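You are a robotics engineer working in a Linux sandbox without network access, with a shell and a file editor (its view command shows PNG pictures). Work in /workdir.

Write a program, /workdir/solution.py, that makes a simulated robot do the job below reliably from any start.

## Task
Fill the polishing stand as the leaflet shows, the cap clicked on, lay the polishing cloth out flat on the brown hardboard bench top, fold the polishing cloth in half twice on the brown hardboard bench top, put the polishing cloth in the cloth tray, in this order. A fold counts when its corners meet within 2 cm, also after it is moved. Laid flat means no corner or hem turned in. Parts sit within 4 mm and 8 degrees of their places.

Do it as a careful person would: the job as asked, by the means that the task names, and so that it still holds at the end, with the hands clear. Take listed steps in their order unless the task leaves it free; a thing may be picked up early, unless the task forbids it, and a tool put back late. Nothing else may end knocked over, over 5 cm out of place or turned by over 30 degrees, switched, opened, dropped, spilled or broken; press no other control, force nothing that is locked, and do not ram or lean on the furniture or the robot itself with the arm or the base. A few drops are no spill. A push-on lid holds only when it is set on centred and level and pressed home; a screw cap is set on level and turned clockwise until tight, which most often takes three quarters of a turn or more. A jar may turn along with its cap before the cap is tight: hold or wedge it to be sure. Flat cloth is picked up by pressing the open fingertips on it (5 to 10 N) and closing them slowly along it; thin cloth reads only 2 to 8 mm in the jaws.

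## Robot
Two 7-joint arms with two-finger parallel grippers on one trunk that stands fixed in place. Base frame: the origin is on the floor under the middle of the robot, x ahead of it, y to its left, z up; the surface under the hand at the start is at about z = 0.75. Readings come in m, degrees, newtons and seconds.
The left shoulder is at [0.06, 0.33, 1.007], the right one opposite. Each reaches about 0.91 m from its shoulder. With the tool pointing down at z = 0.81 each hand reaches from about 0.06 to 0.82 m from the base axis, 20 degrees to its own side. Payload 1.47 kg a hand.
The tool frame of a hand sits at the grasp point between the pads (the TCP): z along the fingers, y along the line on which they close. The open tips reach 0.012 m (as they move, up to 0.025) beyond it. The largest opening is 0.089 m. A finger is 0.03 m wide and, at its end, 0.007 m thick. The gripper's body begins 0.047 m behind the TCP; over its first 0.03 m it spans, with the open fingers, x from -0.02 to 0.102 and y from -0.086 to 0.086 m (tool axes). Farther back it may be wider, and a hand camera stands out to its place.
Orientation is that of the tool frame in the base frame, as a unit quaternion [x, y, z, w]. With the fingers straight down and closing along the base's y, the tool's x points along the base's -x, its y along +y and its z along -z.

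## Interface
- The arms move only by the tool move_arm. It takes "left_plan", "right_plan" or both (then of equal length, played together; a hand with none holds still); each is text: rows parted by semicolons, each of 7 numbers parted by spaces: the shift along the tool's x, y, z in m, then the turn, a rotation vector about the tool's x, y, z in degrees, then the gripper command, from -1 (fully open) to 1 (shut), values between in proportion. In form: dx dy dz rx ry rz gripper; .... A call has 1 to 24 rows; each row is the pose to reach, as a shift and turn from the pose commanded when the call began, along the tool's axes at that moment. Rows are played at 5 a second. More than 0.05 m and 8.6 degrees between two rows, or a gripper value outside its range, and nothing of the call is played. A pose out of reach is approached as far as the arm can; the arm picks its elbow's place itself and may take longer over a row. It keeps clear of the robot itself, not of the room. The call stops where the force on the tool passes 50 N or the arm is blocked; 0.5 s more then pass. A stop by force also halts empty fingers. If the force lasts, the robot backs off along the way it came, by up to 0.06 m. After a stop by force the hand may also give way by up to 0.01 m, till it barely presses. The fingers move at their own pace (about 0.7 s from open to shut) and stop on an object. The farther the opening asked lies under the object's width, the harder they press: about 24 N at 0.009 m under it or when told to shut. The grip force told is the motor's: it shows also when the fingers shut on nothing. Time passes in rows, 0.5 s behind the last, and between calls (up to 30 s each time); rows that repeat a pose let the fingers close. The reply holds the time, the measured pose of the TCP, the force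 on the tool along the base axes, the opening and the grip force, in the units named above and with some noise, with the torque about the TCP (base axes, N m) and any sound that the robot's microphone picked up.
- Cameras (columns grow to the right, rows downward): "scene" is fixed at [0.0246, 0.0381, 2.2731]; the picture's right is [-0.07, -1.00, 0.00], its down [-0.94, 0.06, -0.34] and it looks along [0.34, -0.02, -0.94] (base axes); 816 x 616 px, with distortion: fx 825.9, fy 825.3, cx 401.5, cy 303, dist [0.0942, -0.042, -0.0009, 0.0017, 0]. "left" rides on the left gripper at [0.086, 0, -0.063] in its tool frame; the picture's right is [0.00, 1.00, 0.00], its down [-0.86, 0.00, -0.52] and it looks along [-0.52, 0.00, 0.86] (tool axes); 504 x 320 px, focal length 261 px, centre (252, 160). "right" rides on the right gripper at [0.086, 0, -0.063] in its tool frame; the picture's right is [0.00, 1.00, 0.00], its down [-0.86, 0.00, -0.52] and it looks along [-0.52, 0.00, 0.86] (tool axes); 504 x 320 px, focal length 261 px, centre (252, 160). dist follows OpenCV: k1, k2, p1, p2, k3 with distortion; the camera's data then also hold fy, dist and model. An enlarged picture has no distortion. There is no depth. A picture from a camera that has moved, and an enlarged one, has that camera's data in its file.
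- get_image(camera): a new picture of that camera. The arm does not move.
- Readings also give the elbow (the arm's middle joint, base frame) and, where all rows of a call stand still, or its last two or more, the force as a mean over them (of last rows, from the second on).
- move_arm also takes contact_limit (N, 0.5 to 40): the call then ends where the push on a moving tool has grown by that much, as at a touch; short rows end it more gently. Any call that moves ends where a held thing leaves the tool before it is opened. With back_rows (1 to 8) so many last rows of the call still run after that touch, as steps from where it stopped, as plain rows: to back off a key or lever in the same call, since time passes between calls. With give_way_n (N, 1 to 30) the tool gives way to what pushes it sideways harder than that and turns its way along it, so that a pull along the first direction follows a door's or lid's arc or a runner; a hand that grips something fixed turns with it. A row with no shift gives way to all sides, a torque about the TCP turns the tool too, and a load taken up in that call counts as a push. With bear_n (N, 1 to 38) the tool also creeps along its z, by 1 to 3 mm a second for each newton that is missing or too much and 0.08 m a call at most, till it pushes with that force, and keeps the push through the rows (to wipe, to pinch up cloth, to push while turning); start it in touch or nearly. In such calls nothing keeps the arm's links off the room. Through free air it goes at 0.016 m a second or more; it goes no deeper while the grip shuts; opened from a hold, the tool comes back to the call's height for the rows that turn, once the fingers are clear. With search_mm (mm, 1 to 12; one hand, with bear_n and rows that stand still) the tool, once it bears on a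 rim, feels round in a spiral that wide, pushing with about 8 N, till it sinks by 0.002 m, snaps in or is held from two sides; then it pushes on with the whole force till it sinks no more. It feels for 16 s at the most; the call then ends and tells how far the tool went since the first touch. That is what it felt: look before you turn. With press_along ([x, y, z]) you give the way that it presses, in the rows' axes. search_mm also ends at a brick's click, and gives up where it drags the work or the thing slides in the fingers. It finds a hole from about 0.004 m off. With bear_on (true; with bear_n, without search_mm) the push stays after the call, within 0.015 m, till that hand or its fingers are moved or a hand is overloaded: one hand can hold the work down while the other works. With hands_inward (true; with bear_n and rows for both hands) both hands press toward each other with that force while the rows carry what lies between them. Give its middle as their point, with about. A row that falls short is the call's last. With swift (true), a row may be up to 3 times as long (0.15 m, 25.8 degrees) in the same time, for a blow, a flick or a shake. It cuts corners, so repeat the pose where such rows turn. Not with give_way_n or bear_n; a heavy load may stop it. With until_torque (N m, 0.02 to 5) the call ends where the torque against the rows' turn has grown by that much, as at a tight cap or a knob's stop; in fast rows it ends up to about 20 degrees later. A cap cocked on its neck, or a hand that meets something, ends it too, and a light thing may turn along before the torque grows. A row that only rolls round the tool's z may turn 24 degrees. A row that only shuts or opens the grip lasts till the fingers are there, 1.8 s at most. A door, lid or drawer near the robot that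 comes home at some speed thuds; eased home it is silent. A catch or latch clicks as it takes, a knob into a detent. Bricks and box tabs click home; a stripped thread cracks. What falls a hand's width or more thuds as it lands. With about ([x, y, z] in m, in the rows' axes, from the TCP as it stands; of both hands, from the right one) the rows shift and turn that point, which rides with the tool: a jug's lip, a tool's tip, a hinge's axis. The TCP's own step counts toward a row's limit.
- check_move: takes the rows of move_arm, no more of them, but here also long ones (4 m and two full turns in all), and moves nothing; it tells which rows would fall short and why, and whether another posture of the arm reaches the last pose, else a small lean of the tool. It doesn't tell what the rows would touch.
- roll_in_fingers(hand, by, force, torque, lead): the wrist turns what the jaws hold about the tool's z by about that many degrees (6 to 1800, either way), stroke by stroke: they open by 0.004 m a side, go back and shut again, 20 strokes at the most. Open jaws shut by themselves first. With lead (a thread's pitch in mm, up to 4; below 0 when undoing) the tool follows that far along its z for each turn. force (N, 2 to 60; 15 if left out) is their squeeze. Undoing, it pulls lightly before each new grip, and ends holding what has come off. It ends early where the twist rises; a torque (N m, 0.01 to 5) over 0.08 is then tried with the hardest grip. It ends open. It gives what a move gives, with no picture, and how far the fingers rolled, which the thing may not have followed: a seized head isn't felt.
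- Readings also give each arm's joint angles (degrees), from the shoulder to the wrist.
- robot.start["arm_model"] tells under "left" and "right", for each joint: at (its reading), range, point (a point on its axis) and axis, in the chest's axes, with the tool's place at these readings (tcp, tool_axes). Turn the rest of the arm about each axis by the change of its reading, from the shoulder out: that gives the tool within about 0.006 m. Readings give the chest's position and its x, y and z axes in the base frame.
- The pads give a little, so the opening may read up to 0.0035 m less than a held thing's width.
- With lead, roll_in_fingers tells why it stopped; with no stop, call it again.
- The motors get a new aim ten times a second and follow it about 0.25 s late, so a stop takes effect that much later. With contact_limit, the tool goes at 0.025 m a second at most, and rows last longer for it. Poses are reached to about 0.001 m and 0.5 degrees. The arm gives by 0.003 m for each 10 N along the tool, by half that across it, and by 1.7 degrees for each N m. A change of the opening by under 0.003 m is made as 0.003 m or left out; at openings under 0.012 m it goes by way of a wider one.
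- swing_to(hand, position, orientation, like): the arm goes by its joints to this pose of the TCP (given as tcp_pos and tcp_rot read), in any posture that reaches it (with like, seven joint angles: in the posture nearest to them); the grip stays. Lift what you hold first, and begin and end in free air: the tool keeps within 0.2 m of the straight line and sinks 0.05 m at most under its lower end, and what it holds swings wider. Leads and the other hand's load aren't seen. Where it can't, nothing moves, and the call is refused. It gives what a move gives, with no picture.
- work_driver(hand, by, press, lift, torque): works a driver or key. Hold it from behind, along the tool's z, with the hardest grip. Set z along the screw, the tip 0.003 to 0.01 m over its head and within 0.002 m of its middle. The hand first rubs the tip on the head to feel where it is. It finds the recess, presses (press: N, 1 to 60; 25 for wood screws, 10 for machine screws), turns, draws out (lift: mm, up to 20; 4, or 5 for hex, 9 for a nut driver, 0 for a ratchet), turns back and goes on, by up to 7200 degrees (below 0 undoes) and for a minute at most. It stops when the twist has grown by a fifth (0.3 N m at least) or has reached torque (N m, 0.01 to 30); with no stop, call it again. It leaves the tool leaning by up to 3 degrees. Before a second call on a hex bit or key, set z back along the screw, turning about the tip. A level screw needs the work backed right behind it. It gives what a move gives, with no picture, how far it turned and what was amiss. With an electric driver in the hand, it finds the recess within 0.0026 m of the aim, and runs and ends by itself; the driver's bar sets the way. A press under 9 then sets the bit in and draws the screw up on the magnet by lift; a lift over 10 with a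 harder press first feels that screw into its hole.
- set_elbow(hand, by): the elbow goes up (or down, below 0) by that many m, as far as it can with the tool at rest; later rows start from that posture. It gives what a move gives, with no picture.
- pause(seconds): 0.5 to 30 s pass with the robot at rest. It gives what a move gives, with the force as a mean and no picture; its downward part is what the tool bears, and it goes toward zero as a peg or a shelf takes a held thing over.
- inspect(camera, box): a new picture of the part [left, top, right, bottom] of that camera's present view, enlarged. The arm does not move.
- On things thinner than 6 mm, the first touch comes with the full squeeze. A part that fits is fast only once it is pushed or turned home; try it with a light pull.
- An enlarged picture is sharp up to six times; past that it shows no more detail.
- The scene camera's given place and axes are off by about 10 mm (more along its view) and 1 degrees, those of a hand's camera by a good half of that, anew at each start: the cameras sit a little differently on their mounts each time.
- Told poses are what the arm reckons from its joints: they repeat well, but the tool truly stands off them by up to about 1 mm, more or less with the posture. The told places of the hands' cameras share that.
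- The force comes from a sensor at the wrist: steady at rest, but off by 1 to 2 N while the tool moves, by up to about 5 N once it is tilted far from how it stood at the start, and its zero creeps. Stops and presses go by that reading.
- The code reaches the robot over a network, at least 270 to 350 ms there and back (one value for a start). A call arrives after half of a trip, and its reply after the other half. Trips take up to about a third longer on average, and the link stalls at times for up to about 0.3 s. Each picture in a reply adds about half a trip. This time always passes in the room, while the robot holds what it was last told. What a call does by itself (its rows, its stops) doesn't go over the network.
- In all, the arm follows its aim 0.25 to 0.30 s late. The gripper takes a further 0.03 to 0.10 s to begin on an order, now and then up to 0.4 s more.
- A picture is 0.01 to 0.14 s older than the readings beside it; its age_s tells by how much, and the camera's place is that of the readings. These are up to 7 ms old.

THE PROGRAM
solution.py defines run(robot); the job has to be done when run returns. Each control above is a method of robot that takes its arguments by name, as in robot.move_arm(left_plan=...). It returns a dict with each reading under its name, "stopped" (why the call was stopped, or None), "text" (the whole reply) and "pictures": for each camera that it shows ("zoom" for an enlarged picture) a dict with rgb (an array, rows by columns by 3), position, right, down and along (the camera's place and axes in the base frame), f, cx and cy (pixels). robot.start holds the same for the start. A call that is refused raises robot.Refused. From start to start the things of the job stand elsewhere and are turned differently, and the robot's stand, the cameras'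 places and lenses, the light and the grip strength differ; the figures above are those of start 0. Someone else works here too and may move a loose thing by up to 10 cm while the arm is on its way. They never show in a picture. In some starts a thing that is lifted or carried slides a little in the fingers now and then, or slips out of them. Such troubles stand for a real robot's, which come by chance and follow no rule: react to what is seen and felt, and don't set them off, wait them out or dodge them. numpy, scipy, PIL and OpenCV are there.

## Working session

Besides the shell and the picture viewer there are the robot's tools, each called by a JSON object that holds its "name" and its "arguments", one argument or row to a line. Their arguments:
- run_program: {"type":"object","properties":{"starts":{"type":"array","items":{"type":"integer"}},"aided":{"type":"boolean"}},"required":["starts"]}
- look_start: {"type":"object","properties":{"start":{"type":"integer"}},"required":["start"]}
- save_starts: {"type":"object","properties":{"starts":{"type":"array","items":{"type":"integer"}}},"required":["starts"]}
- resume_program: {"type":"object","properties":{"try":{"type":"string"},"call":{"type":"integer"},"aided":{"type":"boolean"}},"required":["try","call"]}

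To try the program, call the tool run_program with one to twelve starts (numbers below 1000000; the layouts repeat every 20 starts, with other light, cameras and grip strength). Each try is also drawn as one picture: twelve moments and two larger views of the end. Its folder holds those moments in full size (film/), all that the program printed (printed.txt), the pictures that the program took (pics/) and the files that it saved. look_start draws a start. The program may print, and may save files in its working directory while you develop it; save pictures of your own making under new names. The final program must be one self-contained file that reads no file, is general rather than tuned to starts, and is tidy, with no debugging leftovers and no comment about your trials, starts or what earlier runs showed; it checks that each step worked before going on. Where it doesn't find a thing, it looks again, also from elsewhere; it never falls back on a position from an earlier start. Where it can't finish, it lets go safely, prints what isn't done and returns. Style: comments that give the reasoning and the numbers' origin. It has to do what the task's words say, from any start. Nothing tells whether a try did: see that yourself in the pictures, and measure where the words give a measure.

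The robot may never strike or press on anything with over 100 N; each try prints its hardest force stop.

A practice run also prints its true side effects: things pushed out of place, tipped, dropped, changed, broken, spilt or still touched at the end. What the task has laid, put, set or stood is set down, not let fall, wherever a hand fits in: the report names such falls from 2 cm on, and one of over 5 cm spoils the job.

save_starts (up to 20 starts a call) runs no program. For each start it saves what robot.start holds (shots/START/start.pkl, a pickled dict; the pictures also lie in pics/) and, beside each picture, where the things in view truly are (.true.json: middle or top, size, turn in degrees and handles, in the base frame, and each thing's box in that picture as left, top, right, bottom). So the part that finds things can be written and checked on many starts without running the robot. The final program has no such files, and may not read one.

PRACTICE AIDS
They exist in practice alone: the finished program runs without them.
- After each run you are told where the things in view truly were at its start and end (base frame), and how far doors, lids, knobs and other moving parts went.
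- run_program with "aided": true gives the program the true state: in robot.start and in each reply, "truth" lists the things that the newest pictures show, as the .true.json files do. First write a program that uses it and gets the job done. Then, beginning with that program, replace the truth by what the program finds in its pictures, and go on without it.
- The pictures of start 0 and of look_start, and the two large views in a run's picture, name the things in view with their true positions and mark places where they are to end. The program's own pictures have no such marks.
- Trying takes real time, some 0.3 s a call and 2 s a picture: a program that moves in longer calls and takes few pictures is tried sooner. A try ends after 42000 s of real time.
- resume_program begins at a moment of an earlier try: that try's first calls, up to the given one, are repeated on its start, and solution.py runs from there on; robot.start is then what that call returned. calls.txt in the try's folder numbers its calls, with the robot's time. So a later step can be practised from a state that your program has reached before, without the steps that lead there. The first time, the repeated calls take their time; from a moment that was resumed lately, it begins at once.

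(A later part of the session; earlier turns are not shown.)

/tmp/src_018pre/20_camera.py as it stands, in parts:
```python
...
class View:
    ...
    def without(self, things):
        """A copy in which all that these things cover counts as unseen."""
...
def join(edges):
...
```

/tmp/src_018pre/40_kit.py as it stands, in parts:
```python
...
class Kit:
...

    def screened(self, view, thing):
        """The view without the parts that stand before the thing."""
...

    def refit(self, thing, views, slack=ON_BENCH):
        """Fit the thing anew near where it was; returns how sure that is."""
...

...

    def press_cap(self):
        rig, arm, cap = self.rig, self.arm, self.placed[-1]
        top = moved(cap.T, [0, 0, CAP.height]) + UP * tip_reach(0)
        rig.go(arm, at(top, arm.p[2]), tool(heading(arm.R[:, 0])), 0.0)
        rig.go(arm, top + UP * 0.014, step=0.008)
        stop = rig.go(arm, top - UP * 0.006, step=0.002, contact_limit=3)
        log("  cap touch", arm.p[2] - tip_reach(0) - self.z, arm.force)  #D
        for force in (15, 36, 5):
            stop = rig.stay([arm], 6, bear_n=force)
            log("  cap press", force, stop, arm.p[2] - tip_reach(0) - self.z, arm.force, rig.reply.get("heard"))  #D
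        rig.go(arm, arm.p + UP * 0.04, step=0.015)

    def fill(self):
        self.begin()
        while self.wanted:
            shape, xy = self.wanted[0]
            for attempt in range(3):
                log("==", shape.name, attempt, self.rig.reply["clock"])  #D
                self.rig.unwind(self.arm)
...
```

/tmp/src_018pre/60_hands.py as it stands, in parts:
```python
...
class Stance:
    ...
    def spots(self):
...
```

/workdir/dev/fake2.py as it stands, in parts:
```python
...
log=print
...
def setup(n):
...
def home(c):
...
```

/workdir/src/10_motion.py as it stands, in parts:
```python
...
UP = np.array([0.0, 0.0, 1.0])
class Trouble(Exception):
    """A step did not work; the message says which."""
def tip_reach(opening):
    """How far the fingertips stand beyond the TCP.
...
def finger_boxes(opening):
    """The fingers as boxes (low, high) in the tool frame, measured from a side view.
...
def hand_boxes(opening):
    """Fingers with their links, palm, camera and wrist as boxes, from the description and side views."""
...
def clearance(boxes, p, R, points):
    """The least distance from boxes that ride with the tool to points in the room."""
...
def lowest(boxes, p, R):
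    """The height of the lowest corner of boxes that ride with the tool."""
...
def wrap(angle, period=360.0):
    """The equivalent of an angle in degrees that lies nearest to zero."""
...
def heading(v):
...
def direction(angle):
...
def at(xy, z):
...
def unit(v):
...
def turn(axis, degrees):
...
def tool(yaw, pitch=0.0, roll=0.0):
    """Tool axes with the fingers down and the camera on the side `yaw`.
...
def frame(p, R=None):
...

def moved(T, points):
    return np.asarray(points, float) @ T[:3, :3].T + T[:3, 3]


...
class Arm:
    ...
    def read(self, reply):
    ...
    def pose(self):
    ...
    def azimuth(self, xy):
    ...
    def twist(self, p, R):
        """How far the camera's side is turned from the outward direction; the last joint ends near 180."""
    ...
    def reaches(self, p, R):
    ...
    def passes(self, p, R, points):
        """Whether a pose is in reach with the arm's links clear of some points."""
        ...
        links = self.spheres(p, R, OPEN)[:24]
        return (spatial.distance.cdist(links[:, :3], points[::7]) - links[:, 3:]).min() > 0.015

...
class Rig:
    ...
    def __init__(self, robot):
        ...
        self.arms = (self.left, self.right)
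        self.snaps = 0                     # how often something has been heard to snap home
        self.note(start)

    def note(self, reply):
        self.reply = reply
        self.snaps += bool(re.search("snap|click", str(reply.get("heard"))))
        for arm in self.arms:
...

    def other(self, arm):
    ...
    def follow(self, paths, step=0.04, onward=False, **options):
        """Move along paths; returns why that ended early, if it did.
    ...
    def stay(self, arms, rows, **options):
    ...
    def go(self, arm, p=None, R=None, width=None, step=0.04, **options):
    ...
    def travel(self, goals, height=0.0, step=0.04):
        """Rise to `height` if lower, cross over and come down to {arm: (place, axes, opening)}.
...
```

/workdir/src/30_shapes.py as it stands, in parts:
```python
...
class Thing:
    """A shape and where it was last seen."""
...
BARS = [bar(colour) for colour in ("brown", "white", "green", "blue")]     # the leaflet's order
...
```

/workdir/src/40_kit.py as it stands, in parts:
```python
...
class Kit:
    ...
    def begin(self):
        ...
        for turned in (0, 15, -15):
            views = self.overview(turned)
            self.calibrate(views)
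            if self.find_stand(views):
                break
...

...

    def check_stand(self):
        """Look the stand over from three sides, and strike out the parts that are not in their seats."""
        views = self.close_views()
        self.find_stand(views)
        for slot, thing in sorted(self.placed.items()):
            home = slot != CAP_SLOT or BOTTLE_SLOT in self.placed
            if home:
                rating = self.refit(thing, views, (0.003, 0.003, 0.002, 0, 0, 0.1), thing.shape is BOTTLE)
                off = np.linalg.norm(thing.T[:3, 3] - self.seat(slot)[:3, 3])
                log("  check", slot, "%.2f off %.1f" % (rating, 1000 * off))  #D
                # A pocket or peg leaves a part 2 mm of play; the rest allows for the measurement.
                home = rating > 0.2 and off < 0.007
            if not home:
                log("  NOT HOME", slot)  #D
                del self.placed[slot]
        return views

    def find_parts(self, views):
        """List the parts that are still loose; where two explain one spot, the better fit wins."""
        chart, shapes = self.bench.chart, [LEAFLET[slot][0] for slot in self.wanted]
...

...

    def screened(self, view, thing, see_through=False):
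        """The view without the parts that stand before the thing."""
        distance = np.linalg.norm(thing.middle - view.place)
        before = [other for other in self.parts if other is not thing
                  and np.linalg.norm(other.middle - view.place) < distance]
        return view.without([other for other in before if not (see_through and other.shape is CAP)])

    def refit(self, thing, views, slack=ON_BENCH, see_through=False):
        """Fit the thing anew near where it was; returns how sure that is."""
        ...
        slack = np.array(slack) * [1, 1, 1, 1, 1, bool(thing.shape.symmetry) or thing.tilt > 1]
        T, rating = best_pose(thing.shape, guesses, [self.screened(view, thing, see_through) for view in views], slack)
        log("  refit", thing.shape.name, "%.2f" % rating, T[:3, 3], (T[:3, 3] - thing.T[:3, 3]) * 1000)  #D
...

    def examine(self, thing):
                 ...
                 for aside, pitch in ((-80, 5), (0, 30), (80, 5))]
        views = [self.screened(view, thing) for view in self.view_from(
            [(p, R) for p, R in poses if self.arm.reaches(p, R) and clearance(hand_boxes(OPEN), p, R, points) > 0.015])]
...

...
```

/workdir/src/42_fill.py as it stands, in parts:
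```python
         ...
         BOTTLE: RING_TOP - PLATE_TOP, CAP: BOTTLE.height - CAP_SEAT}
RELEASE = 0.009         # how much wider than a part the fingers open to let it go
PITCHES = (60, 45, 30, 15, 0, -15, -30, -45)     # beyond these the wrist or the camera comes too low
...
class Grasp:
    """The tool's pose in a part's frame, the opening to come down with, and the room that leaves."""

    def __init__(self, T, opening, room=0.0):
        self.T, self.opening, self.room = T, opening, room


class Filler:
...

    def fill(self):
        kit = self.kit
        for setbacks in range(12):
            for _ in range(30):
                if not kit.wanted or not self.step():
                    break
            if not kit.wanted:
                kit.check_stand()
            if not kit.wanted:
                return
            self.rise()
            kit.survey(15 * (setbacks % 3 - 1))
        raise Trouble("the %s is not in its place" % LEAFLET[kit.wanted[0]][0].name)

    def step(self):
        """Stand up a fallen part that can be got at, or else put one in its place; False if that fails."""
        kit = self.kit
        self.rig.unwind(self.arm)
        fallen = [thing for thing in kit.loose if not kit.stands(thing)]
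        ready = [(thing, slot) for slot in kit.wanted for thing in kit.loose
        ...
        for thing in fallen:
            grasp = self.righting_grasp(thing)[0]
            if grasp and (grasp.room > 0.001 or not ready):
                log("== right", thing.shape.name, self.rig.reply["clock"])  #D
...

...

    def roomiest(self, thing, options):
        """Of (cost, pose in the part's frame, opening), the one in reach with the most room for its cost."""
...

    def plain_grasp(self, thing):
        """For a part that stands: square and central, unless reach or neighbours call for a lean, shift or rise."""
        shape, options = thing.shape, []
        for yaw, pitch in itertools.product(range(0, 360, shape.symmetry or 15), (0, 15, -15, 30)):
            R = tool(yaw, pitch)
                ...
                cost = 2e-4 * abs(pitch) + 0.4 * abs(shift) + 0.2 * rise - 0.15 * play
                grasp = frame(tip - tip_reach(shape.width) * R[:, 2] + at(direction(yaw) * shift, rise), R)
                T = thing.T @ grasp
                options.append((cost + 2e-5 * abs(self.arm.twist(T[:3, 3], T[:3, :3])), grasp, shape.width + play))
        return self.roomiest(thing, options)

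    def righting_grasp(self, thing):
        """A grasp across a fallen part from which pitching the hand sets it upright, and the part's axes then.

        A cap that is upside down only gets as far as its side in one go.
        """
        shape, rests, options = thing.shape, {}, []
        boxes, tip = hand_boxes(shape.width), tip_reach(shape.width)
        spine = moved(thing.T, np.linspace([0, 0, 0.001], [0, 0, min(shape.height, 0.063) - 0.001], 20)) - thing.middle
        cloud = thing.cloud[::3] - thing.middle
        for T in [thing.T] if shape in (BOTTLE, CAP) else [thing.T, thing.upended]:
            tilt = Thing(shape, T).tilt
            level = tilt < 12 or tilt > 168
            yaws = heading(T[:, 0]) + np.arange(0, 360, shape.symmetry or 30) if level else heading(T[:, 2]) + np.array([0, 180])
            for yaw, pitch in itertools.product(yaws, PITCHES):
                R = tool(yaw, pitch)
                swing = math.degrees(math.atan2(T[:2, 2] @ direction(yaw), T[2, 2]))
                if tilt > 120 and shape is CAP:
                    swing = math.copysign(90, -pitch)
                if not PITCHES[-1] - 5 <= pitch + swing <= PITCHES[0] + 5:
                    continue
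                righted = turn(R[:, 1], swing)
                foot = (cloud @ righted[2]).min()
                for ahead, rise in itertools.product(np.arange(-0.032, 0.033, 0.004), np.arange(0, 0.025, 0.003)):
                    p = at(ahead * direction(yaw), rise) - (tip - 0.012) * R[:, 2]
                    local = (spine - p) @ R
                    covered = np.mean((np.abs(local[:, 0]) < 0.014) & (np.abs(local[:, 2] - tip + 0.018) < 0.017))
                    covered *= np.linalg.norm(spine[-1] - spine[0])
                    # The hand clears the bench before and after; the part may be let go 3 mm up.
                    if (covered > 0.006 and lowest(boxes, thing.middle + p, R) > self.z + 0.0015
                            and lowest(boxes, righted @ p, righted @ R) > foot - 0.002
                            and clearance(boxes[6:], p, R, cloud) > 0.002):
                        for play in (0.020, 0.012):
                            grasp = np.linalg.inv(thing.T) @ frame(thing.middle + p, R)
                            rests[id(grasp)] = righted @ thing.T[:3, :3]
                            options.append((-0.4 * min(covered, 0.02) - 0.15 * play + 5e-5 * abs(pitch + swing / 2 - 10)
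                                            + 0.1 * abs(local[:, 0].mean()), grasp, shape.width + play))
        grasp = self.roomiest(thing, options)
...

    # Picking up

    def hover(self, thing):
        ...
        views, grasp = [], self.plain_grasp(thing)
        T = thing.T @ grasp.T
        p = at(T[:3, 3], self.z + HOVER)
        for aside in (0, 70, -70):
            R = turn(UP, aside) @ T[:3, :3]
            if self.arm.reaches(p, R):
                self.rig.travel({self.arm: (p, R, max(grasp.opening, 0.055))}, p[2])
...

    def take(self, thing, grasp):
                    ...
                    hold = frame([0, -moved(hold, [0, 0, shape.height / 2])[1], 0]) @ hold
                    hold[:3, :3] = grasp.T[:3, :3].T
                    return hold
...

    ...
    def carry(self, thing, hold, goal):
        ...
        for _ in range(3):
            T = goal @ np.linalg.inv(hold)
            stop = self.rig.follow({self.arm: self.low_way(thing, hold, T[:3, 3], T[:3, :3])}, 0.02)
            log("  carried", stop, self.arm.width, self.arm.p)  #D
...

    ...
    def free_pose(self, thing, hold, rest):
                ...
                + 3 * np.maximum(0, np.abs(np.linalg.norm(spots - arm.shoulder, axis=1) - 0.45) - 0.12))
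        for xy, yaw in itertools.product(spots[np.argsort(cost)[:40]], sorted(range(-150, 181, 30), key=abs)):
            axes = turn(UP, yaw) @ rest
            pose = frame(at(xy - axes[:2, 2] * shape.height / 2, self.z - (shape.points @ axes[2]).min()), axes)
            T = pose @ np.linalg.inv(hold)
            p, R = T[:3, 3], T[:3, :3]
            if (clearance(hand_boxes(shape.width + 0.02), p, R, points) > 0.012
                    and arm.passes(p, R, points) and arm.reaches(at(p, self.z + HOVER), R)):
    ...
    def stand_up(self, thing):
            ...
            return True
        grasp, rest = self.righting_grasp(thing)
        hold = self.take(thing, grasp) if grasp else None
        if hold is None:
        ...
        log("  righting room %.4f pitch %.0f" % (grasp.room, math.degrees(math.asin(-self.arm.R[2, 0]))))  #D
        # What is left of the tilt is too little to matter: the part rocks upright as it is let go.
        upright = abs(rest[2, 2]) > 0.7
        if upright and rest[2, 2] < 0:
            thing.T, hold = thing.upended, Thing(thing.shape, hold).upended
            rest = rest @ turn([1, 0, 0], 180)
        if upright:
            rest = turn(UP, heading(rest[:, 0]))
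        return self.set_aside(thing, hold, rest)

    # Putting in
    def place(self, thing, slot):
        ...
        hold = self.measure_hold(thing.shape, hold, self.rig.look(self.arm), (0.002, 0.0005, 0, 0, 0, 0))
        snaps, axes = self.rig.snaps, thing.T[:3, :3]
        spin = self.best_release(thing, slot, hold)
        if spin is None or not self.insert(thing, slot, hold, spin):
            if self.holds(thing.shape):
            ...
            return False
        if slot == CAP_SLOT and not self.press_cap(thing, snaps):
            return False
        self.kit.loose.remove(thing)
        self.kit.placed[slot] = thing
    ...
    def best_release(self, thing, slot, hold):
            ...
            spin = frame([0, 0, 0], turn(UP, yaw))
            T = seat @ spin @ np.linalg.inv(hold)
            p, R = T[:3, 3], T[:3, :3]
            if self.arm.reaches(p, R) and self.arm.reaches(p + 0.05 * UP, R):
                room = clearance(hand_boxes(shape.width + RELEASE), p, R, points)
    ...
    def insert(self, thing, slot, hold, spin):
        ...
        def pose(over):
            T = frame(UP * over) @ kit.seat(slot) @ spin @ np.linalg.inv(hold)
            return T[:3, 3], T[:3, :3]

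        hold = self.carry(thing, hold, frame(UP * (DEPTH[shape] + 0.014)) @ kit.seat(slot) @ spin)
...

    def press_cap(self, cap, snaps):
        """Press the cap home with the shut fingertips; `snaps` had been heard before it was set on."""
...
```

```bash
cd /workdir && grep -h -A1 "^LOOK fold\|^LOOK stow" runs/011_start*/log.txt | grep -v "^--" | cut -c1-175 | sed 's/whole.*//; s/ sides [0-9 ]* diag [0-9 ]* at/ at/' | paste - - | sed 's/t=[0-9]* n=[0-9]*//; s/LOOK //' | head -30
```

```text
fold_once  area 0.509 sides 330 154 306 153 diag 354 352 wav 8 	  TRUE open 0.52 top 18 at [[157, 64, 3], [-140, 52, 5], [-154, 70, 2], [153, 75, 1]]
fold_again  area 0.510 sides 314 158 301 158 diag 349 342 wav 12 	  TRUE open 0.51 top 9 at [[152, 73, 2], [-141, 49, 5], [-155, 65, 3], [147, 79, 1]]
fold_again  area 0.508 sides 315 159 297 157 diag 341 347 wav 9 	  TRUE open 0.51 top 10 at [[151, 76, 1], [-141, 49, 5], [-154, 65, 3], [146, 81, 1]]
fold_again  area 0.268 sides 157 162 156 164 diag 231 221 wav 5 	  TRUE open 0.27 top 21 at [[68, 82, 1], [49, 63, 1], [44, 78, 1], [66, 82, 3]]
stow  area 0.267 sides 161 164 155 159 diag 233 218 wav 5 	  TRUE open 0.27 top 22 at [[69, 81, 1], [48, 63, 1], [44, 78, 1], [68, 77, 3]]
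fold_once  area 0.504 sides 328 151 314 149 diag 357 351 wav 5 	  TRUE open 0.5 top 19 at [[155, 65, 1], [-156, 69, 1], [-153, 71, 11], [157, 76, 1]]
fold_again  area 0.508 sides 316 152 301 157 diag 346 344 wav 10 	  TRUE open 0.51 top 20 at [[160, 64, 1], [-152, 74, 1], [-149, 73, 11], [150, 78, 1]]
fold_again  area 0.503 sides 311 145 299 158 diag 338 342 wav 16 	  TRUE open 0.52 top 22 at [[163, 59, 1], [-148, 78, 1], [-147, 74, 12], [147, 74, 1]]
fold_again  area 0.500 sides 307 152 297 158 diag 338 340 wav 17 	  TRUE open 0.51 top 22 at [[163, 58, 1], [-146, 79, 1], [-148, 74, 11], [147, 73, 1]]
fold_once  area 0.171 sides 144 116 153 105 diag 185 185 wav 13 	  TRUE open 0.52 top 20 at [[7, 80, 1], [-262, -74, 11], [-263, -62, 9], [5, 91, 4]]
fold_again  area 0.174 sides 156 116 154 106 diag 194 186 wav 6 	  TRUE open 0.52 top 20 at [[8, 80, 1], [-261, -74, 11], [-262, -62, 9], [6, 91, 4]]
fold_again  area 0.178 sides 155 117 153 108 diag 195 187 wav 5 	  TRUE open 0.52 top 20 at [[9, 80, 1], [-260, -74, 11], [-261, -62, 9], [7, 91, 4]]
fold_again  area 0.501 sides 328 151 311 154 diag 355 353 wav 8 	  TRUE open 0.52 top 20 at [[102, 133, 1], [-167, -21, 11], [-168, -9, 9], [100, 144, 4]]
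fold_once  area 0.511 sides 317 154 315 156 diag 352 352 wav 7 	  TRUE open 0.52 top 20 at [[-168, -25, 2], [96, 133, 1], [99, 147, 1], [-173, -11, 1]]
fold_again  area 0.260 sides 143 145 164 146 diag 222 199 wav 22 	  TRUE open 0.27 top 32 at [[55, 76, 1], [65, 66, 3], [35, 94, 5], [4, 98, 5]]
stow  area 0.322 sides 179 110 209 159 diag 255 208 wav 38 	  TRUE open 0.33 top 54 at [[12, 98, 54], [81, 15, 8], [67, 47, 11], [-46, 78, 46]]
```

```bash
cd /workdir && python3 - <<'E'
s=open('src/40_kit.py').read()
i=s.index('    def check_stand(self):'); j=s.index('    def find_parts')
s=s[:i]+'''    def check_stand(self):
        """Look the stand over from three sides, and note which parts are in their seats."""
        views = self.close_views()
        self.find_stand(views)
        for slot, (shape, _) in enumerate(LEAFLET):
            known = self.placed.pop(slot, None)
            if slot == CAP_SLOT and BOTTLE_SLOT not in self.placed:
                break
            thing = known or Thing(shape, self.seat(slot))
            rating = self.refit(thing, views, (0.003, 0.003, 0.002, 0, 0, 0.1))
            off = np.linalg.norm(thing.T[:3, 3] - self.seat(slot)[:3, 3])
            log("  check", slot, bool(known), "%.2f off %.1f" % (rating, 1000 * off))  #D
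            # A part that was felt to go home needs less proof. A seat leaves
            # 2 mm of play; the rest of the 7 allows for the measurement.
            if rating > (0.2 if known else 0.55) and off < 0.007:
                self.placed[slot] = thing
        return views

'''+s[j:]
s=s.replace('''        views = self.overview(turned)
        self.find_stand(views)
        self.find_parts(views + self.check_stand())''','''        views, self.loose = self.overview(turned), []
        self.find_stand(views)
        self.find_parts(views + self.check_stand())''')
s=s.replace('''    def screened(self, view, thing, see_through=False):''','''    def screened(self, view, thing):''')
s=s.replace('''        before = [other for other in self.parts if other is not thing
                  and np.linalg.norm(other.middle - view.place) < distance]
        return view.without([other for other in before if not (see_through and other.shape is CAP)])
''','''        return view.without([other for other in self.parts if other is not thing
                             and np.linalg.norm(other.middle - view.place) < distance])
''')
s=s.replace(', slack=ON_BENCH, see_through=False):',', slack=ON_BENCH):').replace('self.screened(view, thing, see_through)','self.screened(view, thing)')
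open('src/40_kit.py','w').write(s)

s=open('src/10_motion.py').read()
s=s.replace('''        self.snaps = 0                     # how often something has been heard to snap home
''','''        self.snapped = False               # whether something has been heard to snap home
''').replace('''        self.snaps += bool(re.search("snap|click", str(reply.get("heard"))))''','''        self.snapped |= "snap" in str(reply.get("heard"))''')
open('src/10_motion.py','w').write(s)

s=open('src/42_fill.py').read()
s=s.replace('''    """The tool's pose in a part's frame, the opening to come down with, and the room that leaves."""

    def __init__(self, T, opening, room=0.0):
        self.T, self.opening, self.room = T, opening, room
''','''    """A way to grip a part: the tool's pose in the part's frame and the opening to come down with.

    cost: what it is worth, in m of room, to avoid it; rest: the part's axes after righting it.
    """

    def __init__(self, cost, pose, opening, rest=None):
        self.cost, self.pose, self.opening, self.rest = cost, pose, opening, rest
        self.room = 0.0
''')
s=s.replace('''            if not kit.wanted:
                kit.check_stand()
            if not kit.wanted:
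                return
''','''            if not kit.wanted:
                clicked = self.rig.snapped or self.press_cap()
                kit.check_stand()
                if clicked and not kit.wanted:
                    return
''')
s=s.replace('''        raise Trouble("the %s is not in its place" % LEAFLET[kit.wanted[0]][0].name)''','''        raise Trouble("the %s is not home" % LEAFLET[min(kit.wanted, default=CAP_SLOT)][0].name)''')
s=s.replace('grasp = self.righting_grasp(thing)[0]','grasp = self.righting_grasp(thing)')
i=s.index('    def roomiest'); j=s.index('    def plain_grasp')
s=s[:i]+'''    def roomiest(self, thing, grasps):
        """The grasp in reach that has the most room for its cost, or None; 12 mm are room enough."""
        points, best, chosen = self.kit.obstacles(thing.middle, thing), -1.0, None
        for grasp in sorted(grasps, key=lambda grasp: grasp.cost):
            if 0.012 - grasp.cost <= best:
                break
            p, R = split(thing.T @ grasp.pose)
            grasp.room = clearance(hand_boxes(grasp.opening) + finger_boxes(thing.shape.width)[:4], p, R, points)
            # Touching something at all is worse than any cost.
            merit = min(grasp.room, 0.012) - grasp.cost - 0.02 * (grasp.room < 0.001)
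            if merit > best and self.arm.passes(p, R, points) and self.arm.reaches(at(p, self.z + HOVER), R):
                best, chosen = merit, grasp
        return chosen

'''+s[j:]
s=s.replace('''        shape, options = thing.shape, []
        for yaw, pitch in itertools.product(range(0, 360, shape.symmetry or 15), (0, 15, -15, 30)):''','''        shape, grasps = thing.shape, []
        for yaw, pitch in itertools.product(range(0, 360, shape.symmetry or 15), (0, 15, -15, 30)):''')
s=s.replace('''                grasp = frame(tip - tip_reach(shape.width) * R[:, 2] + at(direction(yaw) * shift, rise), R)
                T = thing.T @ grasp
                options.append((cost + 2e-5 * abs(self.arm.twist(T[:3, 3], T[:3, :3])), grasp, shape.width + play))
        return self.roomiest(thing, options)
''','''                pose = frame(tip - tip_reach(shape.width) * R[:, 2] + at(direction(yaw) * shift, rise), R)
                grasps.append(Grasp(cost + 2e-5 * abs(self.arm.twist(*split(thing.T @ pose))), pose, shape.width + play))
        return self.roomiest(thing, grasps)
''')
i=s.index('    def righting_grasp'); j=s.index('    # Picking up')
s=s[:i]+'''    def righting_grasp(self, thing):
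        """For a fallen part: across it, so that pitching the hand sets it upright."""
        shape, grasps = thing.shape, []
        for T in [thing.T] if shape in (BOTTLE, CAP) else [thing.T, thing.upended]:
            axis = T[:3, 2]
            yaws = (heading(T[:, 0]) + np.arange(0, 360, shape.symmetry or 30) if abs(axis[2]) > 0.98
                    else heading(axis) + np.array([0, 180]))
            for yaw, pitch in itertools.product(yaws, PITCHES):
                swing = heading([axis[2], axis[:2] @ direction(yaw)])
                if shape is CAP and abs(swing) > 110:
                    # A cap that is upside down only gets as far as its side in one go.
                    swing += math.copysign(90, -pitch) - swing - wrap(180 - swing)
                if PITCHES[-1] - 5 <= pitch + swing <= PITCHES[0] + 5:
                    grasps += self.swinging_grasps(thing, tool(yaw, pitch), swing, 5e-5 * abs(pitch + swing / 2 - 10))
        return self.roomiest(thing, grasps)

    def swinging_grasps(self, thing, R, swing, cost):
        """The grasps with the tool's axes R that keep the hand off the bench both before and after a swing."""
        shape, grasps, swung = thing.shape, [], turn(R[:, 1], swing)
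        boxes, tip, length = hand_boxes(shape.width), tip_reach(shape.width), min(shape.height, BOTTLE_BODY)
        spine = moved(thing.T, np.linspace([0, 0, 0], [0, 0, length], 20)) - thing.middle
        cloud = thing.cloud[::3] - thing.middle
        for ahead, rise in itertools.product(np.arange(-0.032, 0.033, 0.004), np.arange(0, 0.025, 0.003)):
            p = at(ahead * unit(R[:2, 0]), rise) - (tip - 0.012) * R[:, 2]
            local = (spine - p) @ R
            covered = length * np.mean((np.abs(local[:, 0]) < 0.014) & (np.abs(local[:, 2] - tip + 0.018) < 0.017))
            # The pads must cover 6 mm of the part's axis; it may be let go 3 mm over the bench.
            if (covered > 0.006 and lowest(boxes, thing.middle + p, R) > self.z + 0.0015
                    and lowest(boxes, swung @ p, swung @ R) > (cloud @ swung[2]).min() - 0.002
                    and clearance(boxes[6:], p, R, cloud) > 0.002):
                grasps += [Grasp(cost - 0.4 * min(covered, 0.02) + 0.1 * abs(local[:, 0].mean()) - 0.15 * play,
                                 np.linalg.inv(thing.T) @ frame(thing.middle + p, R), shape.width + play,
                                 swung @ thing.T[:3, :3]) for play in (0.020, 0.012)]
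        return grasps

'''+s[j:]
s=s.replace("swing += math.copysign(90, -pitch) - swing - wrap(180 - swing)","swing = wrap(swing - 180) + math.copysign(90, -pitch)")
s=s.replace('''        T = thing.T @ grasp.T
        p = at(T[:3, 3], self.z + HOVER)
        for aside in (0, 70, -70):
            R = turn(UP, aside) @ T[:3, :3]
''','''        p, axes = split(thing.T @ grasp.pose)
        p = at(p, self.z + HOVER)
        for aside in (0, 70, -70):
            R = turn(UP, aside) @ axes
''')
s=s.replace('''        T = thing.T @ grasp.T
        p, R = T[:3, 3], T[:3, :3]
        above''','''        p, R = split(thing.T @ grasp.pose)
        above''')
s=s.replace('''            T = thing.T @ grasp.T
            p, R = T[:3, 3], T[:3, :3]
''','''            p, R = split(thing.T @ grasp.pose)
''')
s=s.replace('grasp.T[:3, :3].T','grasp.pose[:3, :3].T')
s=s.replace('''            T = goal @ np.linalg.inv(hold)
            stop = self.rig.follow({self.arm: self.low_way(thing, hold, T[:3, 3], T[:3, :3])}, 0.02)''','''            stop = self.rig.follow({self.arm: self.low_way(thing, hold, *split(goal @ np.linalg.inv(hold)))}, 0.02)''')
s=s.replace('''            T = pose @ np.linalg.inv(hold)
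            p, R = T[:3, 3], T[:3, :3]
''','''            p, R = split(pose @ np.linalg.inv(hold))
''')
s=s.replace('''        grasp, rest = self.righting_grasp(thing)
''','''        grasp = self.righting_grasp(thing)
''')
s=s.replace('''        # What is left of the tilt is too little to matter: the part rocks upright as it is let go.
        upright = abs(rest[2, 2]) > 0.7
        if upright and rest[2, 2] < 0:
            thing.T, hold = thing.upended, Thing(thing.shape, hold).upended
            rest = rest @ turn([1, 0, 0], 180)
        if upright:
            rest = turn(UP, heading(rest[:, 0]))
        return self.set_aside(thing, hold, rest)
''','''        if grasp.rest[2, 2] < -0.7:
            hold = Thing(thing.shape, hold).upended
        return self.set_aside(thing, hold, turn(UP, heading(grasp.rest[:, 0])) if abs(grasp.rest[2, 2]) > 0.7 else grasp.rest)
''')
s=s.replace('''        snaps, axes = self.rig.snaps, thing.T[:3, :3]
        spin = self.best_release(thing, slot, hold)
''','''        axes, spin = thing.T[:3, :3], self.best_release(thing, slot, hold)
''')
s=s.replace('''        if slot == CAP_SLOT and not self.press_cap(thing, snaps):
            return False
''','')
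s=s.replace('''            T = seat @ spin @ np.linalg.inv(hold)
            p, R = T[:3, 3], T[:3, :3]
''','''            p, R = split(seat @ spin @ np.linalg.inv(hold))
''')
s=s.replace('''            T = frame(UP * over) @ kit.seat(slot) @ spin @ np.linalg.inv(hold)
            return T[:3, 3], T[:3, :3]
''','''            return split(frame(UP * over) @ kit.seat(slot) @ spin @ np.linalg.inv(hold))
''')
i=s.index('    def press_cap')
s=s[:i]+'''    def press_cap(self):
        """Press on the cap with the shut fingertips, harder and harder; True if it is home."""
        rig, arm, seat = self.rig, self.arm, self.kit.seat(CAP_SLOT)
        top = moved(self.kit.placed[CAP_SLOT].T, [0, 0, CAP.height]) + UP * tip_reach(0)
        rig.travel({arm: (top + UP * 0.03, tool(heading(arm.R[:, 0])), 0.0)}, top[2] + 0.03)
        rig.go(arm, top + UP * 0.012, step=0.008)
        rig.go(arm, top - UP * 0.006, step=0.002, contact_limit=3)
        log("  cap touch", arm.tip[2] - self.z, arm.force)  #D
        for force, rows in ((15, 6), (36, 6), (38, 15)):
            if not rig.snapped:
                rig.stay([arm], rows, bear_n=force)
        rig.stay([arm], 6, bear_n=5)
        proud = arm.tip[2] - seat[2, 3] - CAP.height
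        log("  cap snapped", rig.snapped, "proud %.1f" % (1000 * proud))  #D
        rig.go(arm, arm.p + UP * 0.04, step=0.015)
        # Should the click have gone unheard, the height still tells a cap that is home from a cocked one.
        return rig.snapped or proud < 0.002
'''
s=s.replace('''RELEASE = 0.009 ''','''BOTTLE_BODY = 0.063     # the height up to which the bottle has its full width
RELEASE = 0.009 ''')
open('src/42_fill.py','w').write(s)
s=open('src/10_motion.py').read()
s=s.replace('''def moved(T, points):''','''def split(T):
    return T[:3, 3], T[:3, :3]


def moved(T, points):''')
open('src/10_motion.py','w').write(s)
E
cat > /tmp/d2.py <<'E'
__name__='x'
exec(open('/workdir/dev/fake2.py').read())
c=setup(0); kit=Kit(c.rig,c.bench); kit.stand=c.stand; f=Filler(kit)
rng=np.random.default_rng(0)
for shape,tilt in((BARS[0],90),(BARS[0],16),(WHEEL,90),(WHEEL,20),(CAP,90),(CAP,180),(CAP,160),(BOTTLE,90)):
  res=[]
  for k in range(6):
    xy=np.array([rng.uniform(0.3,0.5),rng.uniform(0.1,0.6)]); R=turn(UP,rng.uniform(0,360))@turn([0,1,0],tilt)
    th=Thing(shape,frame(at(xy,0.75-(shape.points@R[2]).min()),R)); kit.loose=[th]; t=time.process_time()
    g=f.righting_grasp(th)
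    if g is None: res.append('NONE'); continue
    p,Rt=split(th.T@g.pose); hold=np.linalg.inv(g.pose)
    if g.rest[2,2]<-0.7: hold=Thing(shape,hold).upended
    c.rig.travel({f.arm:(p,Rt,shape.width)},0.9)
    try: pose=f.free_pose(th,hold,turn(UP,heading(g.rest[:,0])) if abs(g.rest[2,2])>0.7 else g.rest)
    except Trouble: res.append('NOROOM'); continue
    p2,R2=split(pose@np.linalg.inv(hold)); way=f.low_way(th,hold,p2+0.016*UP,R2)
    res.append('%.0f>%.0f rest%.2f low%.0f/%.0f d%.0f n%d %.1fs'%(math.degrees(math.asin(Rt[2,0])),math.degrees(math.asin(R2[2,0])),g.rest[2,2],1000*(lowest(hand_boxes(shape.width),p,Rt)-0.75),1000*(lowest(hand_boxes(shape.width),p2,R2)-0.75),1000*np.linalg.norm(pose[:2,3]-xy),len(way),time.process_time()-t))
  print(shape.name,tilt,' | '.join(res))
E
python3 /tmp/d2.py
```

```text
tray [ 0.58  -0.373] -126.0 1.0
site [0.495 0.005] [ 0.    -0.005] -0.14749115271845303
brown bar 90 45>-45 rest-1.00 low2/6 d14 n20 0.2s | -30>60 rest1.00 low3/14 d37 n14 0.1s | -30>60 rest-1.00 low3/14 d22 n17 0.1s | 45>-45 rest-1.00 low2/6 d18 n14 0.1s | -30>60 rest1.00 low3/14 d39 n14 0.1s | -30>60 rest-1.00 low3/14 d13 n17 0.1s
brown bar 16 0>16 rest1.00 low20/14 d41 n6 0.3s | -0>16 rest1.00 low20/14 d43 n8 0.3s | 0>16 rest1.00 low20/14 d19 n5 0.3s | -0>16 rest1.00 low20/14 d36 n6 0.3s | -0>16 rest1.00 low20/14 d6 n5 0.3s | -0>16 rest1.00 low20/14 d18 n5 0.3s
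felt wheel 90 -30>60 rest1.00 low2/-2 d23 n14 0.1s | -30>60 rest1.00 low2/-2 d35 n14 0.1s | -30>60 rest1.00 low2/-2 d22 n17 0.1s | -30>60 rest1.00 low2/-2 d23 n20 0.1s | -30>60 rest1.00 low2/-2 d28 n14 0.1s | -30>60 rest1.00 low2/-2 d32 n17 0.1s
felt wheel 20 15>-5 rest1.00 low2/-2 d9 n6 0.1s | 15>-5 rest1.00 low2/-2 d5 n6 0.1s | 15>-5 rest1.00 low2/-2 d1 n6 0.1s | 15>-5 rest1.00 low2/-2 d10 n6 0.1s | 15>-5 rest1.00 low2/-2 d9 n6 0.1s | 15>-5 rest1.00 low2/-2 d59 n7 0.1s
cap 90 60>-30 rest1.00 low4/-2 d28 n14 0.0s | NONE | 60>-30 rest1.00 low4/-2 d42 n14 0.1s | 60>-30 rest1.00 low4/-2 d25 n14 0.0s | 60>-30 rest1.00 low4/-2 d27 n14 0.0s | 60>-30 rest1.00 low4/-2 d19 n17 0.1s
cap 180 60>-30 rest-0.00 low4/-2 d2 n14 0.2s | 60>-30 rest-0.00 low4/-2 d10 n14 0.2s | 60>-30 rest-0.00 low4/-2 d17 n14 0.2s | NONE | 60>-30 rest-0.00 low4/-2 d16 n17 0.2s | NONE
cap 160 NONE | -30>40 rest0.00 low3/-1 d52 n15 0.1s | -15>55 rest0.00 low2/2 d7 n12 0.1s | -30>40 rest0.00 low3/-1 d18 n15 0.1s | -30>40 rest0.00 low3/-1 d27 n15 0.1s | 45>-25 rest0.00 low4/-2 d7 n12 0.1s
bottle 90 45>-45 rest1.00 low9/-1 d32 n14 0.8s | NONE | 60>-30 rest1.00 low6/21 d64 n14 0.1s | 45>-45 rest1.00 low3/-1 d37 n14 0.1s | 60>-30 rest1.00 low6/21 d57 n20 0.1s | -30>60 rest1.00 low4/12 d42 n14 0.1s
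```

```bash
cd /workdir && python3 - <<'E'
s=open('src/42_fill.py').read()
s=s.replace("itertools.product(np.arange(-0.032, 0.033, 0.004), np.arange(0, 0.025, 0.003))","itertools.product(np.arange(-0.03, 0.031, 0.002), np.arange(-0.004, 0.022, 0.002))")
s=s.replace('''                                 swung @ thing.T[:3, :3]) for play in (0.020, 0.012)]
        return grasps
''','''                                 swung @ thing.T[:3, :3]) for play in (0.020, 0.012)]
        return sorted(grasps, key=lambda grasp: grasp.cost)[:120:3]
''')
open('src/42_fill.py','w').write(s)
s=open('src/10_motion.py').read()
s=s.replace("points[::7]) - links[:, 3:]).min() > 0.015","points[::7]) - links[:, 3:]).min(initial=1.0) > 0.015")
open('src/10_motion.py','w').write(s)
E
sed -i "s/if g is None: res.append('NONE'); continue/if g is None: res.append('NONE xy%s hd%.0f'%(xy.round(2),heading(th.T[:,2]))); continue/" /tmp/d2.py; python3 /tmp/d2.py | grep "cap\|bottle" | cut -c1-260
```

```text
cap 90 60>-30 rest1.00 low2/-2 d28 n14 0.1s | -30>60 rest1.00 low2/-1 d18 n17 0.1s | -30>60 rest1.00 low2/-1 d42 n14 0.1s | 60>-30 rest1.00 low2/-2 d25 n14 0.1s | 60>-30 rest1.00 low2/-2 d27 n14 0.1s | 60>-30 rest1.00 low2/-2 d19 n17 0.1s
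cap 180 60>-30 rest-0.00 low3/-2 d2 n14 0.9s | NONE xy[0.47 0.59] hd-15 | 60>-30 rest-0.00 low3/-2 d17 n14 0.7s | NONE xy[0.46 0.34] hd84 | NONE xy[0.46 0.56] hd96 | NONE xy[0.41 0.32] hd-25
cap 160 NONE xy[0.31 0.47] hd-139 | -30>40 rest0.00 low2/-1 d52 n15 0.2s | -15>55 rest0.00 low2/-0 d7 n12 0.2s | -30>40 rest0.00 low2/-1 d18 n15 0.2s | -30>40 rest0.00 low2/-1 d27 n15 0.2s | 45>-25 rest0.00 low2/-0 d7 n12 0.2s
bottle 90 45>-45 rest1.00 low8/1 d32 n14 0.7s | NONE xy[0.36 0.39] hd-161 | 60>-30 rest1.00 low6/21 d64 n14 0.2s | 45>-45 rest1.00 low6/1 d37 n14 0.4s | 60>-30 rest1.00 low6/21 d57 n20 0.4s | -30>60 rest1.00 low5/12 d42 n14 0.3s
```

```bash
cd /workdir && python3 - <<'E'
s=open('src/42_fill.py').read()
i=s.index('    def righting_grasp'); j=s.index('    def swinging_grasps')
s=s[:i]+'''    def righting_grasp(self, thing):
        """For a fallen part: across it, so that pitching the hand sets it upright.

        Where that cannot be done in one go, the part is first laid on its side in the open.
        """
        shape, grasps = thing.shape, []
        for T in [thing.T] if shape in (BOTTLE, CAP) else [thing.T, thing.upended]:
            axis = T[:3, 2]
            yaws = (heading(T[:, 0]) + np.arange(0, 360, shape.symmetry or 45) if abs(axis[2]) > 0.98
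                    else heading(axis) + np.array([0, 180]))
            for yaw, pitch, goal in itertools.product(yaws, PITCHES, (0, 90, -90)):
                tilt = heading([axis[2], axis[:2] @ direction(yaw)])
                swing = wrap(tilt - goal)
                if PITCHES[-1] - 5 <= pitch + swing <= PITCHES[0] + 5 and (goal == 0 or abs(tilt) > 45):
                    grasps += self.swinging_grasps(thing, tool(yaw, pitch), swing,
                                                   5e-5 * abs(pitch + swing / 2 - 10) + 0.012 * abs(goal / 90))
        return self.roomiest(thing, grasps)

'''+s[j:]
s=s.replace('''            # The pads must cover 6 mm of the part's axis; it may be let go 3 mm over the bench.
            if (covered > 0.006 and''','''            # The pads must cover 5 mm of the part's axis; it may be let go 3 mm over the bench.
            if (covered > 0.005 and''')
s=s.replace('''        for xy, yaw in itertools.product(spots[np.argsort(cost)[:40]], sorted(range(-150, 181, 30), key=abs)):
''','''        # A part that is laid on its side is best righted from across the arm.
        aim = 0 if rest[2, 2] > 0.7 else wrap(arm.azimuth(arm.p) + 90 - heading(rest[:, 2]), 180)
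        for xy, yaw in itertools.product(spots[np.argsort(cost)[:40]], aim + np.array(sorted(range(-150, 181, 30), key=abs))):
''')
i=s.index('    def fill(self):'); j=s.index('    def step(self):')
s=s[:i]+'''    def fill(self):
        """Put all parts in their places; after any setback, everything is looked at anew."""
        kit, setbacks = self.kit, 0
        for _ in range(4 * len(LEAFLET)):
            if kit.wanted and self.step():
                continue
            if not kit.wanted:
                clicked = self.rig.snapped or self.press_cap()
                kit.check_stand()
                if clicked and not kit.wanted:
                    return
            setbacks += 1
            if setbacks > 10:
                break
            self.rise()
            kit.survey(15 * (setbacks % 3 - 1))
        raise Trouble("the %s is not home" % LEAFLET[min(kit.wanted, default=CAP_SLOT)][0].name)

'''+s[j:]
open('src/42_fill.py','w').write(s)
E
python3 /tmp/d2.py | cut -c1-260
```

```text
tray [ 0.58  -0.373] -126.0 1.0
site [0.495 0.005] [ 0.    -0.005] -0.14749115271845303
brown bar 90 60>-30 rest-1.00 low2/32 d9 n14 1.7s | -30>60 rest-1.00 low2/16 d37 n14 1.5s | -30>60 rest-1.00 low2/16 d22 n17 1.5s | 60>-30 rest-1.00 low2/32 d11 n14 1.5s | -30>60 rest1.00 low2/16 d39 n14 1.6s | -30>60 rest-1.00 low2/16 d13 n17 1.5s
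brown bar 16 0>16 rest1.00 low20/14 d41 n6 1.2s | -0>16 rest1.00 low20/14 d43 n8 1.3s | 0>16 rest1.00 low20/14 d19 n5 1.2s | -0>16 rest1.00 low20/14 d36 n6 1.1s | -0>16 rest1.00 low20/14 d6 n5 1.1s | -0>16 rest1.00 low20/14 d18 n5 1.1s
felt wheel 90 -30>60 rest1.00 low3/-2 d23 n14 1.0s | -30>60 rest1.00 low3/-2 d35 n14 1.0s | -30>60 rest1.00 low3/-2 d22 n17 1.0s | -30>60 rest1.00 low3/-2 d23 n20 1.0s | -30>60 rest1.00 low3/-2 d28 n14 1.0s | -30>60 rest1.00 low3/-2 d32 n17 1.0s
felt wheel 20 15>-5 rest1.00 low3/-1 d9 n6 0.5s | -0>20 rest1.00 low5/-1 d5 n6 0.5s | -0>20 rest1.00 low5/-1 d19 n6 0.5s | -0>20 rest1.00 low5/-1 d19 n6 0.5s | -0>20 rest1.00 low5/-1 d9 n6 0.5s | -0>20 rest1.00 low5/-1 d59 n7 0.5s
cap 90 60>-30 rest1.00 low2/-2 d28 n14 0.4s | -30>60 rest1.00 low2/-1 d18 n17 0.8s | -30>60 rest1.00 low2/-1 d42 n14 0.5s | 60>-30 rest1.00 low2/-2 d25 n14 0.4s | 60>-30 rest1.00 low2/-2 d27 n14 0.4s | 60>-30 rest1.00 low2/-2 d19 n17 0.4s
cap 180 -30>60 rest-0.00 low2/-2 d10 n16 0.5s | -30>60 rest-0.00 low2/-2 d19 n18 0.5s | -30>60 rest0.00 low2/-2 d20 n14 0.4s | -30>60 rest-0.00 low2/-2 d12 n14 0.5s | -30>60 rest-0.00 low2/-2 d15 n16 0.4s | -30>60 rest-0.00 low2/-2 d10 n15 0.4s
cap 160 NONE xy[0.31 0.47] hd-139 | -30>40 rest0.00 low2/-1 d58 n19 0.1s | -15>55 rest0.00 low2/-0 d14 n18 0.2s | -30>40 rest0.00 low2/-1 d23 n20 0.1s | -30>40 rest0.00 low2/-1 d34 n21 0.2s | 45>-25 rest0.00 low2/-0 d6 n12 0.2s
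bottle 90 45>-45 rest1.00 low8/1 d32 n14 1.5s | 0>0 rest0.00 low3/3 d53 n12 1.5s | 60>-30 rest1.00 low6/21 d64 n14 1.1s | 45>-45 rest1.00 low6/1 d37 n14 1.2s | 60>-30 rest1.00 low6/21 d57 n20 1.2s | -30>60 rest1.00 low5/12 d42 n14 1.1s
```

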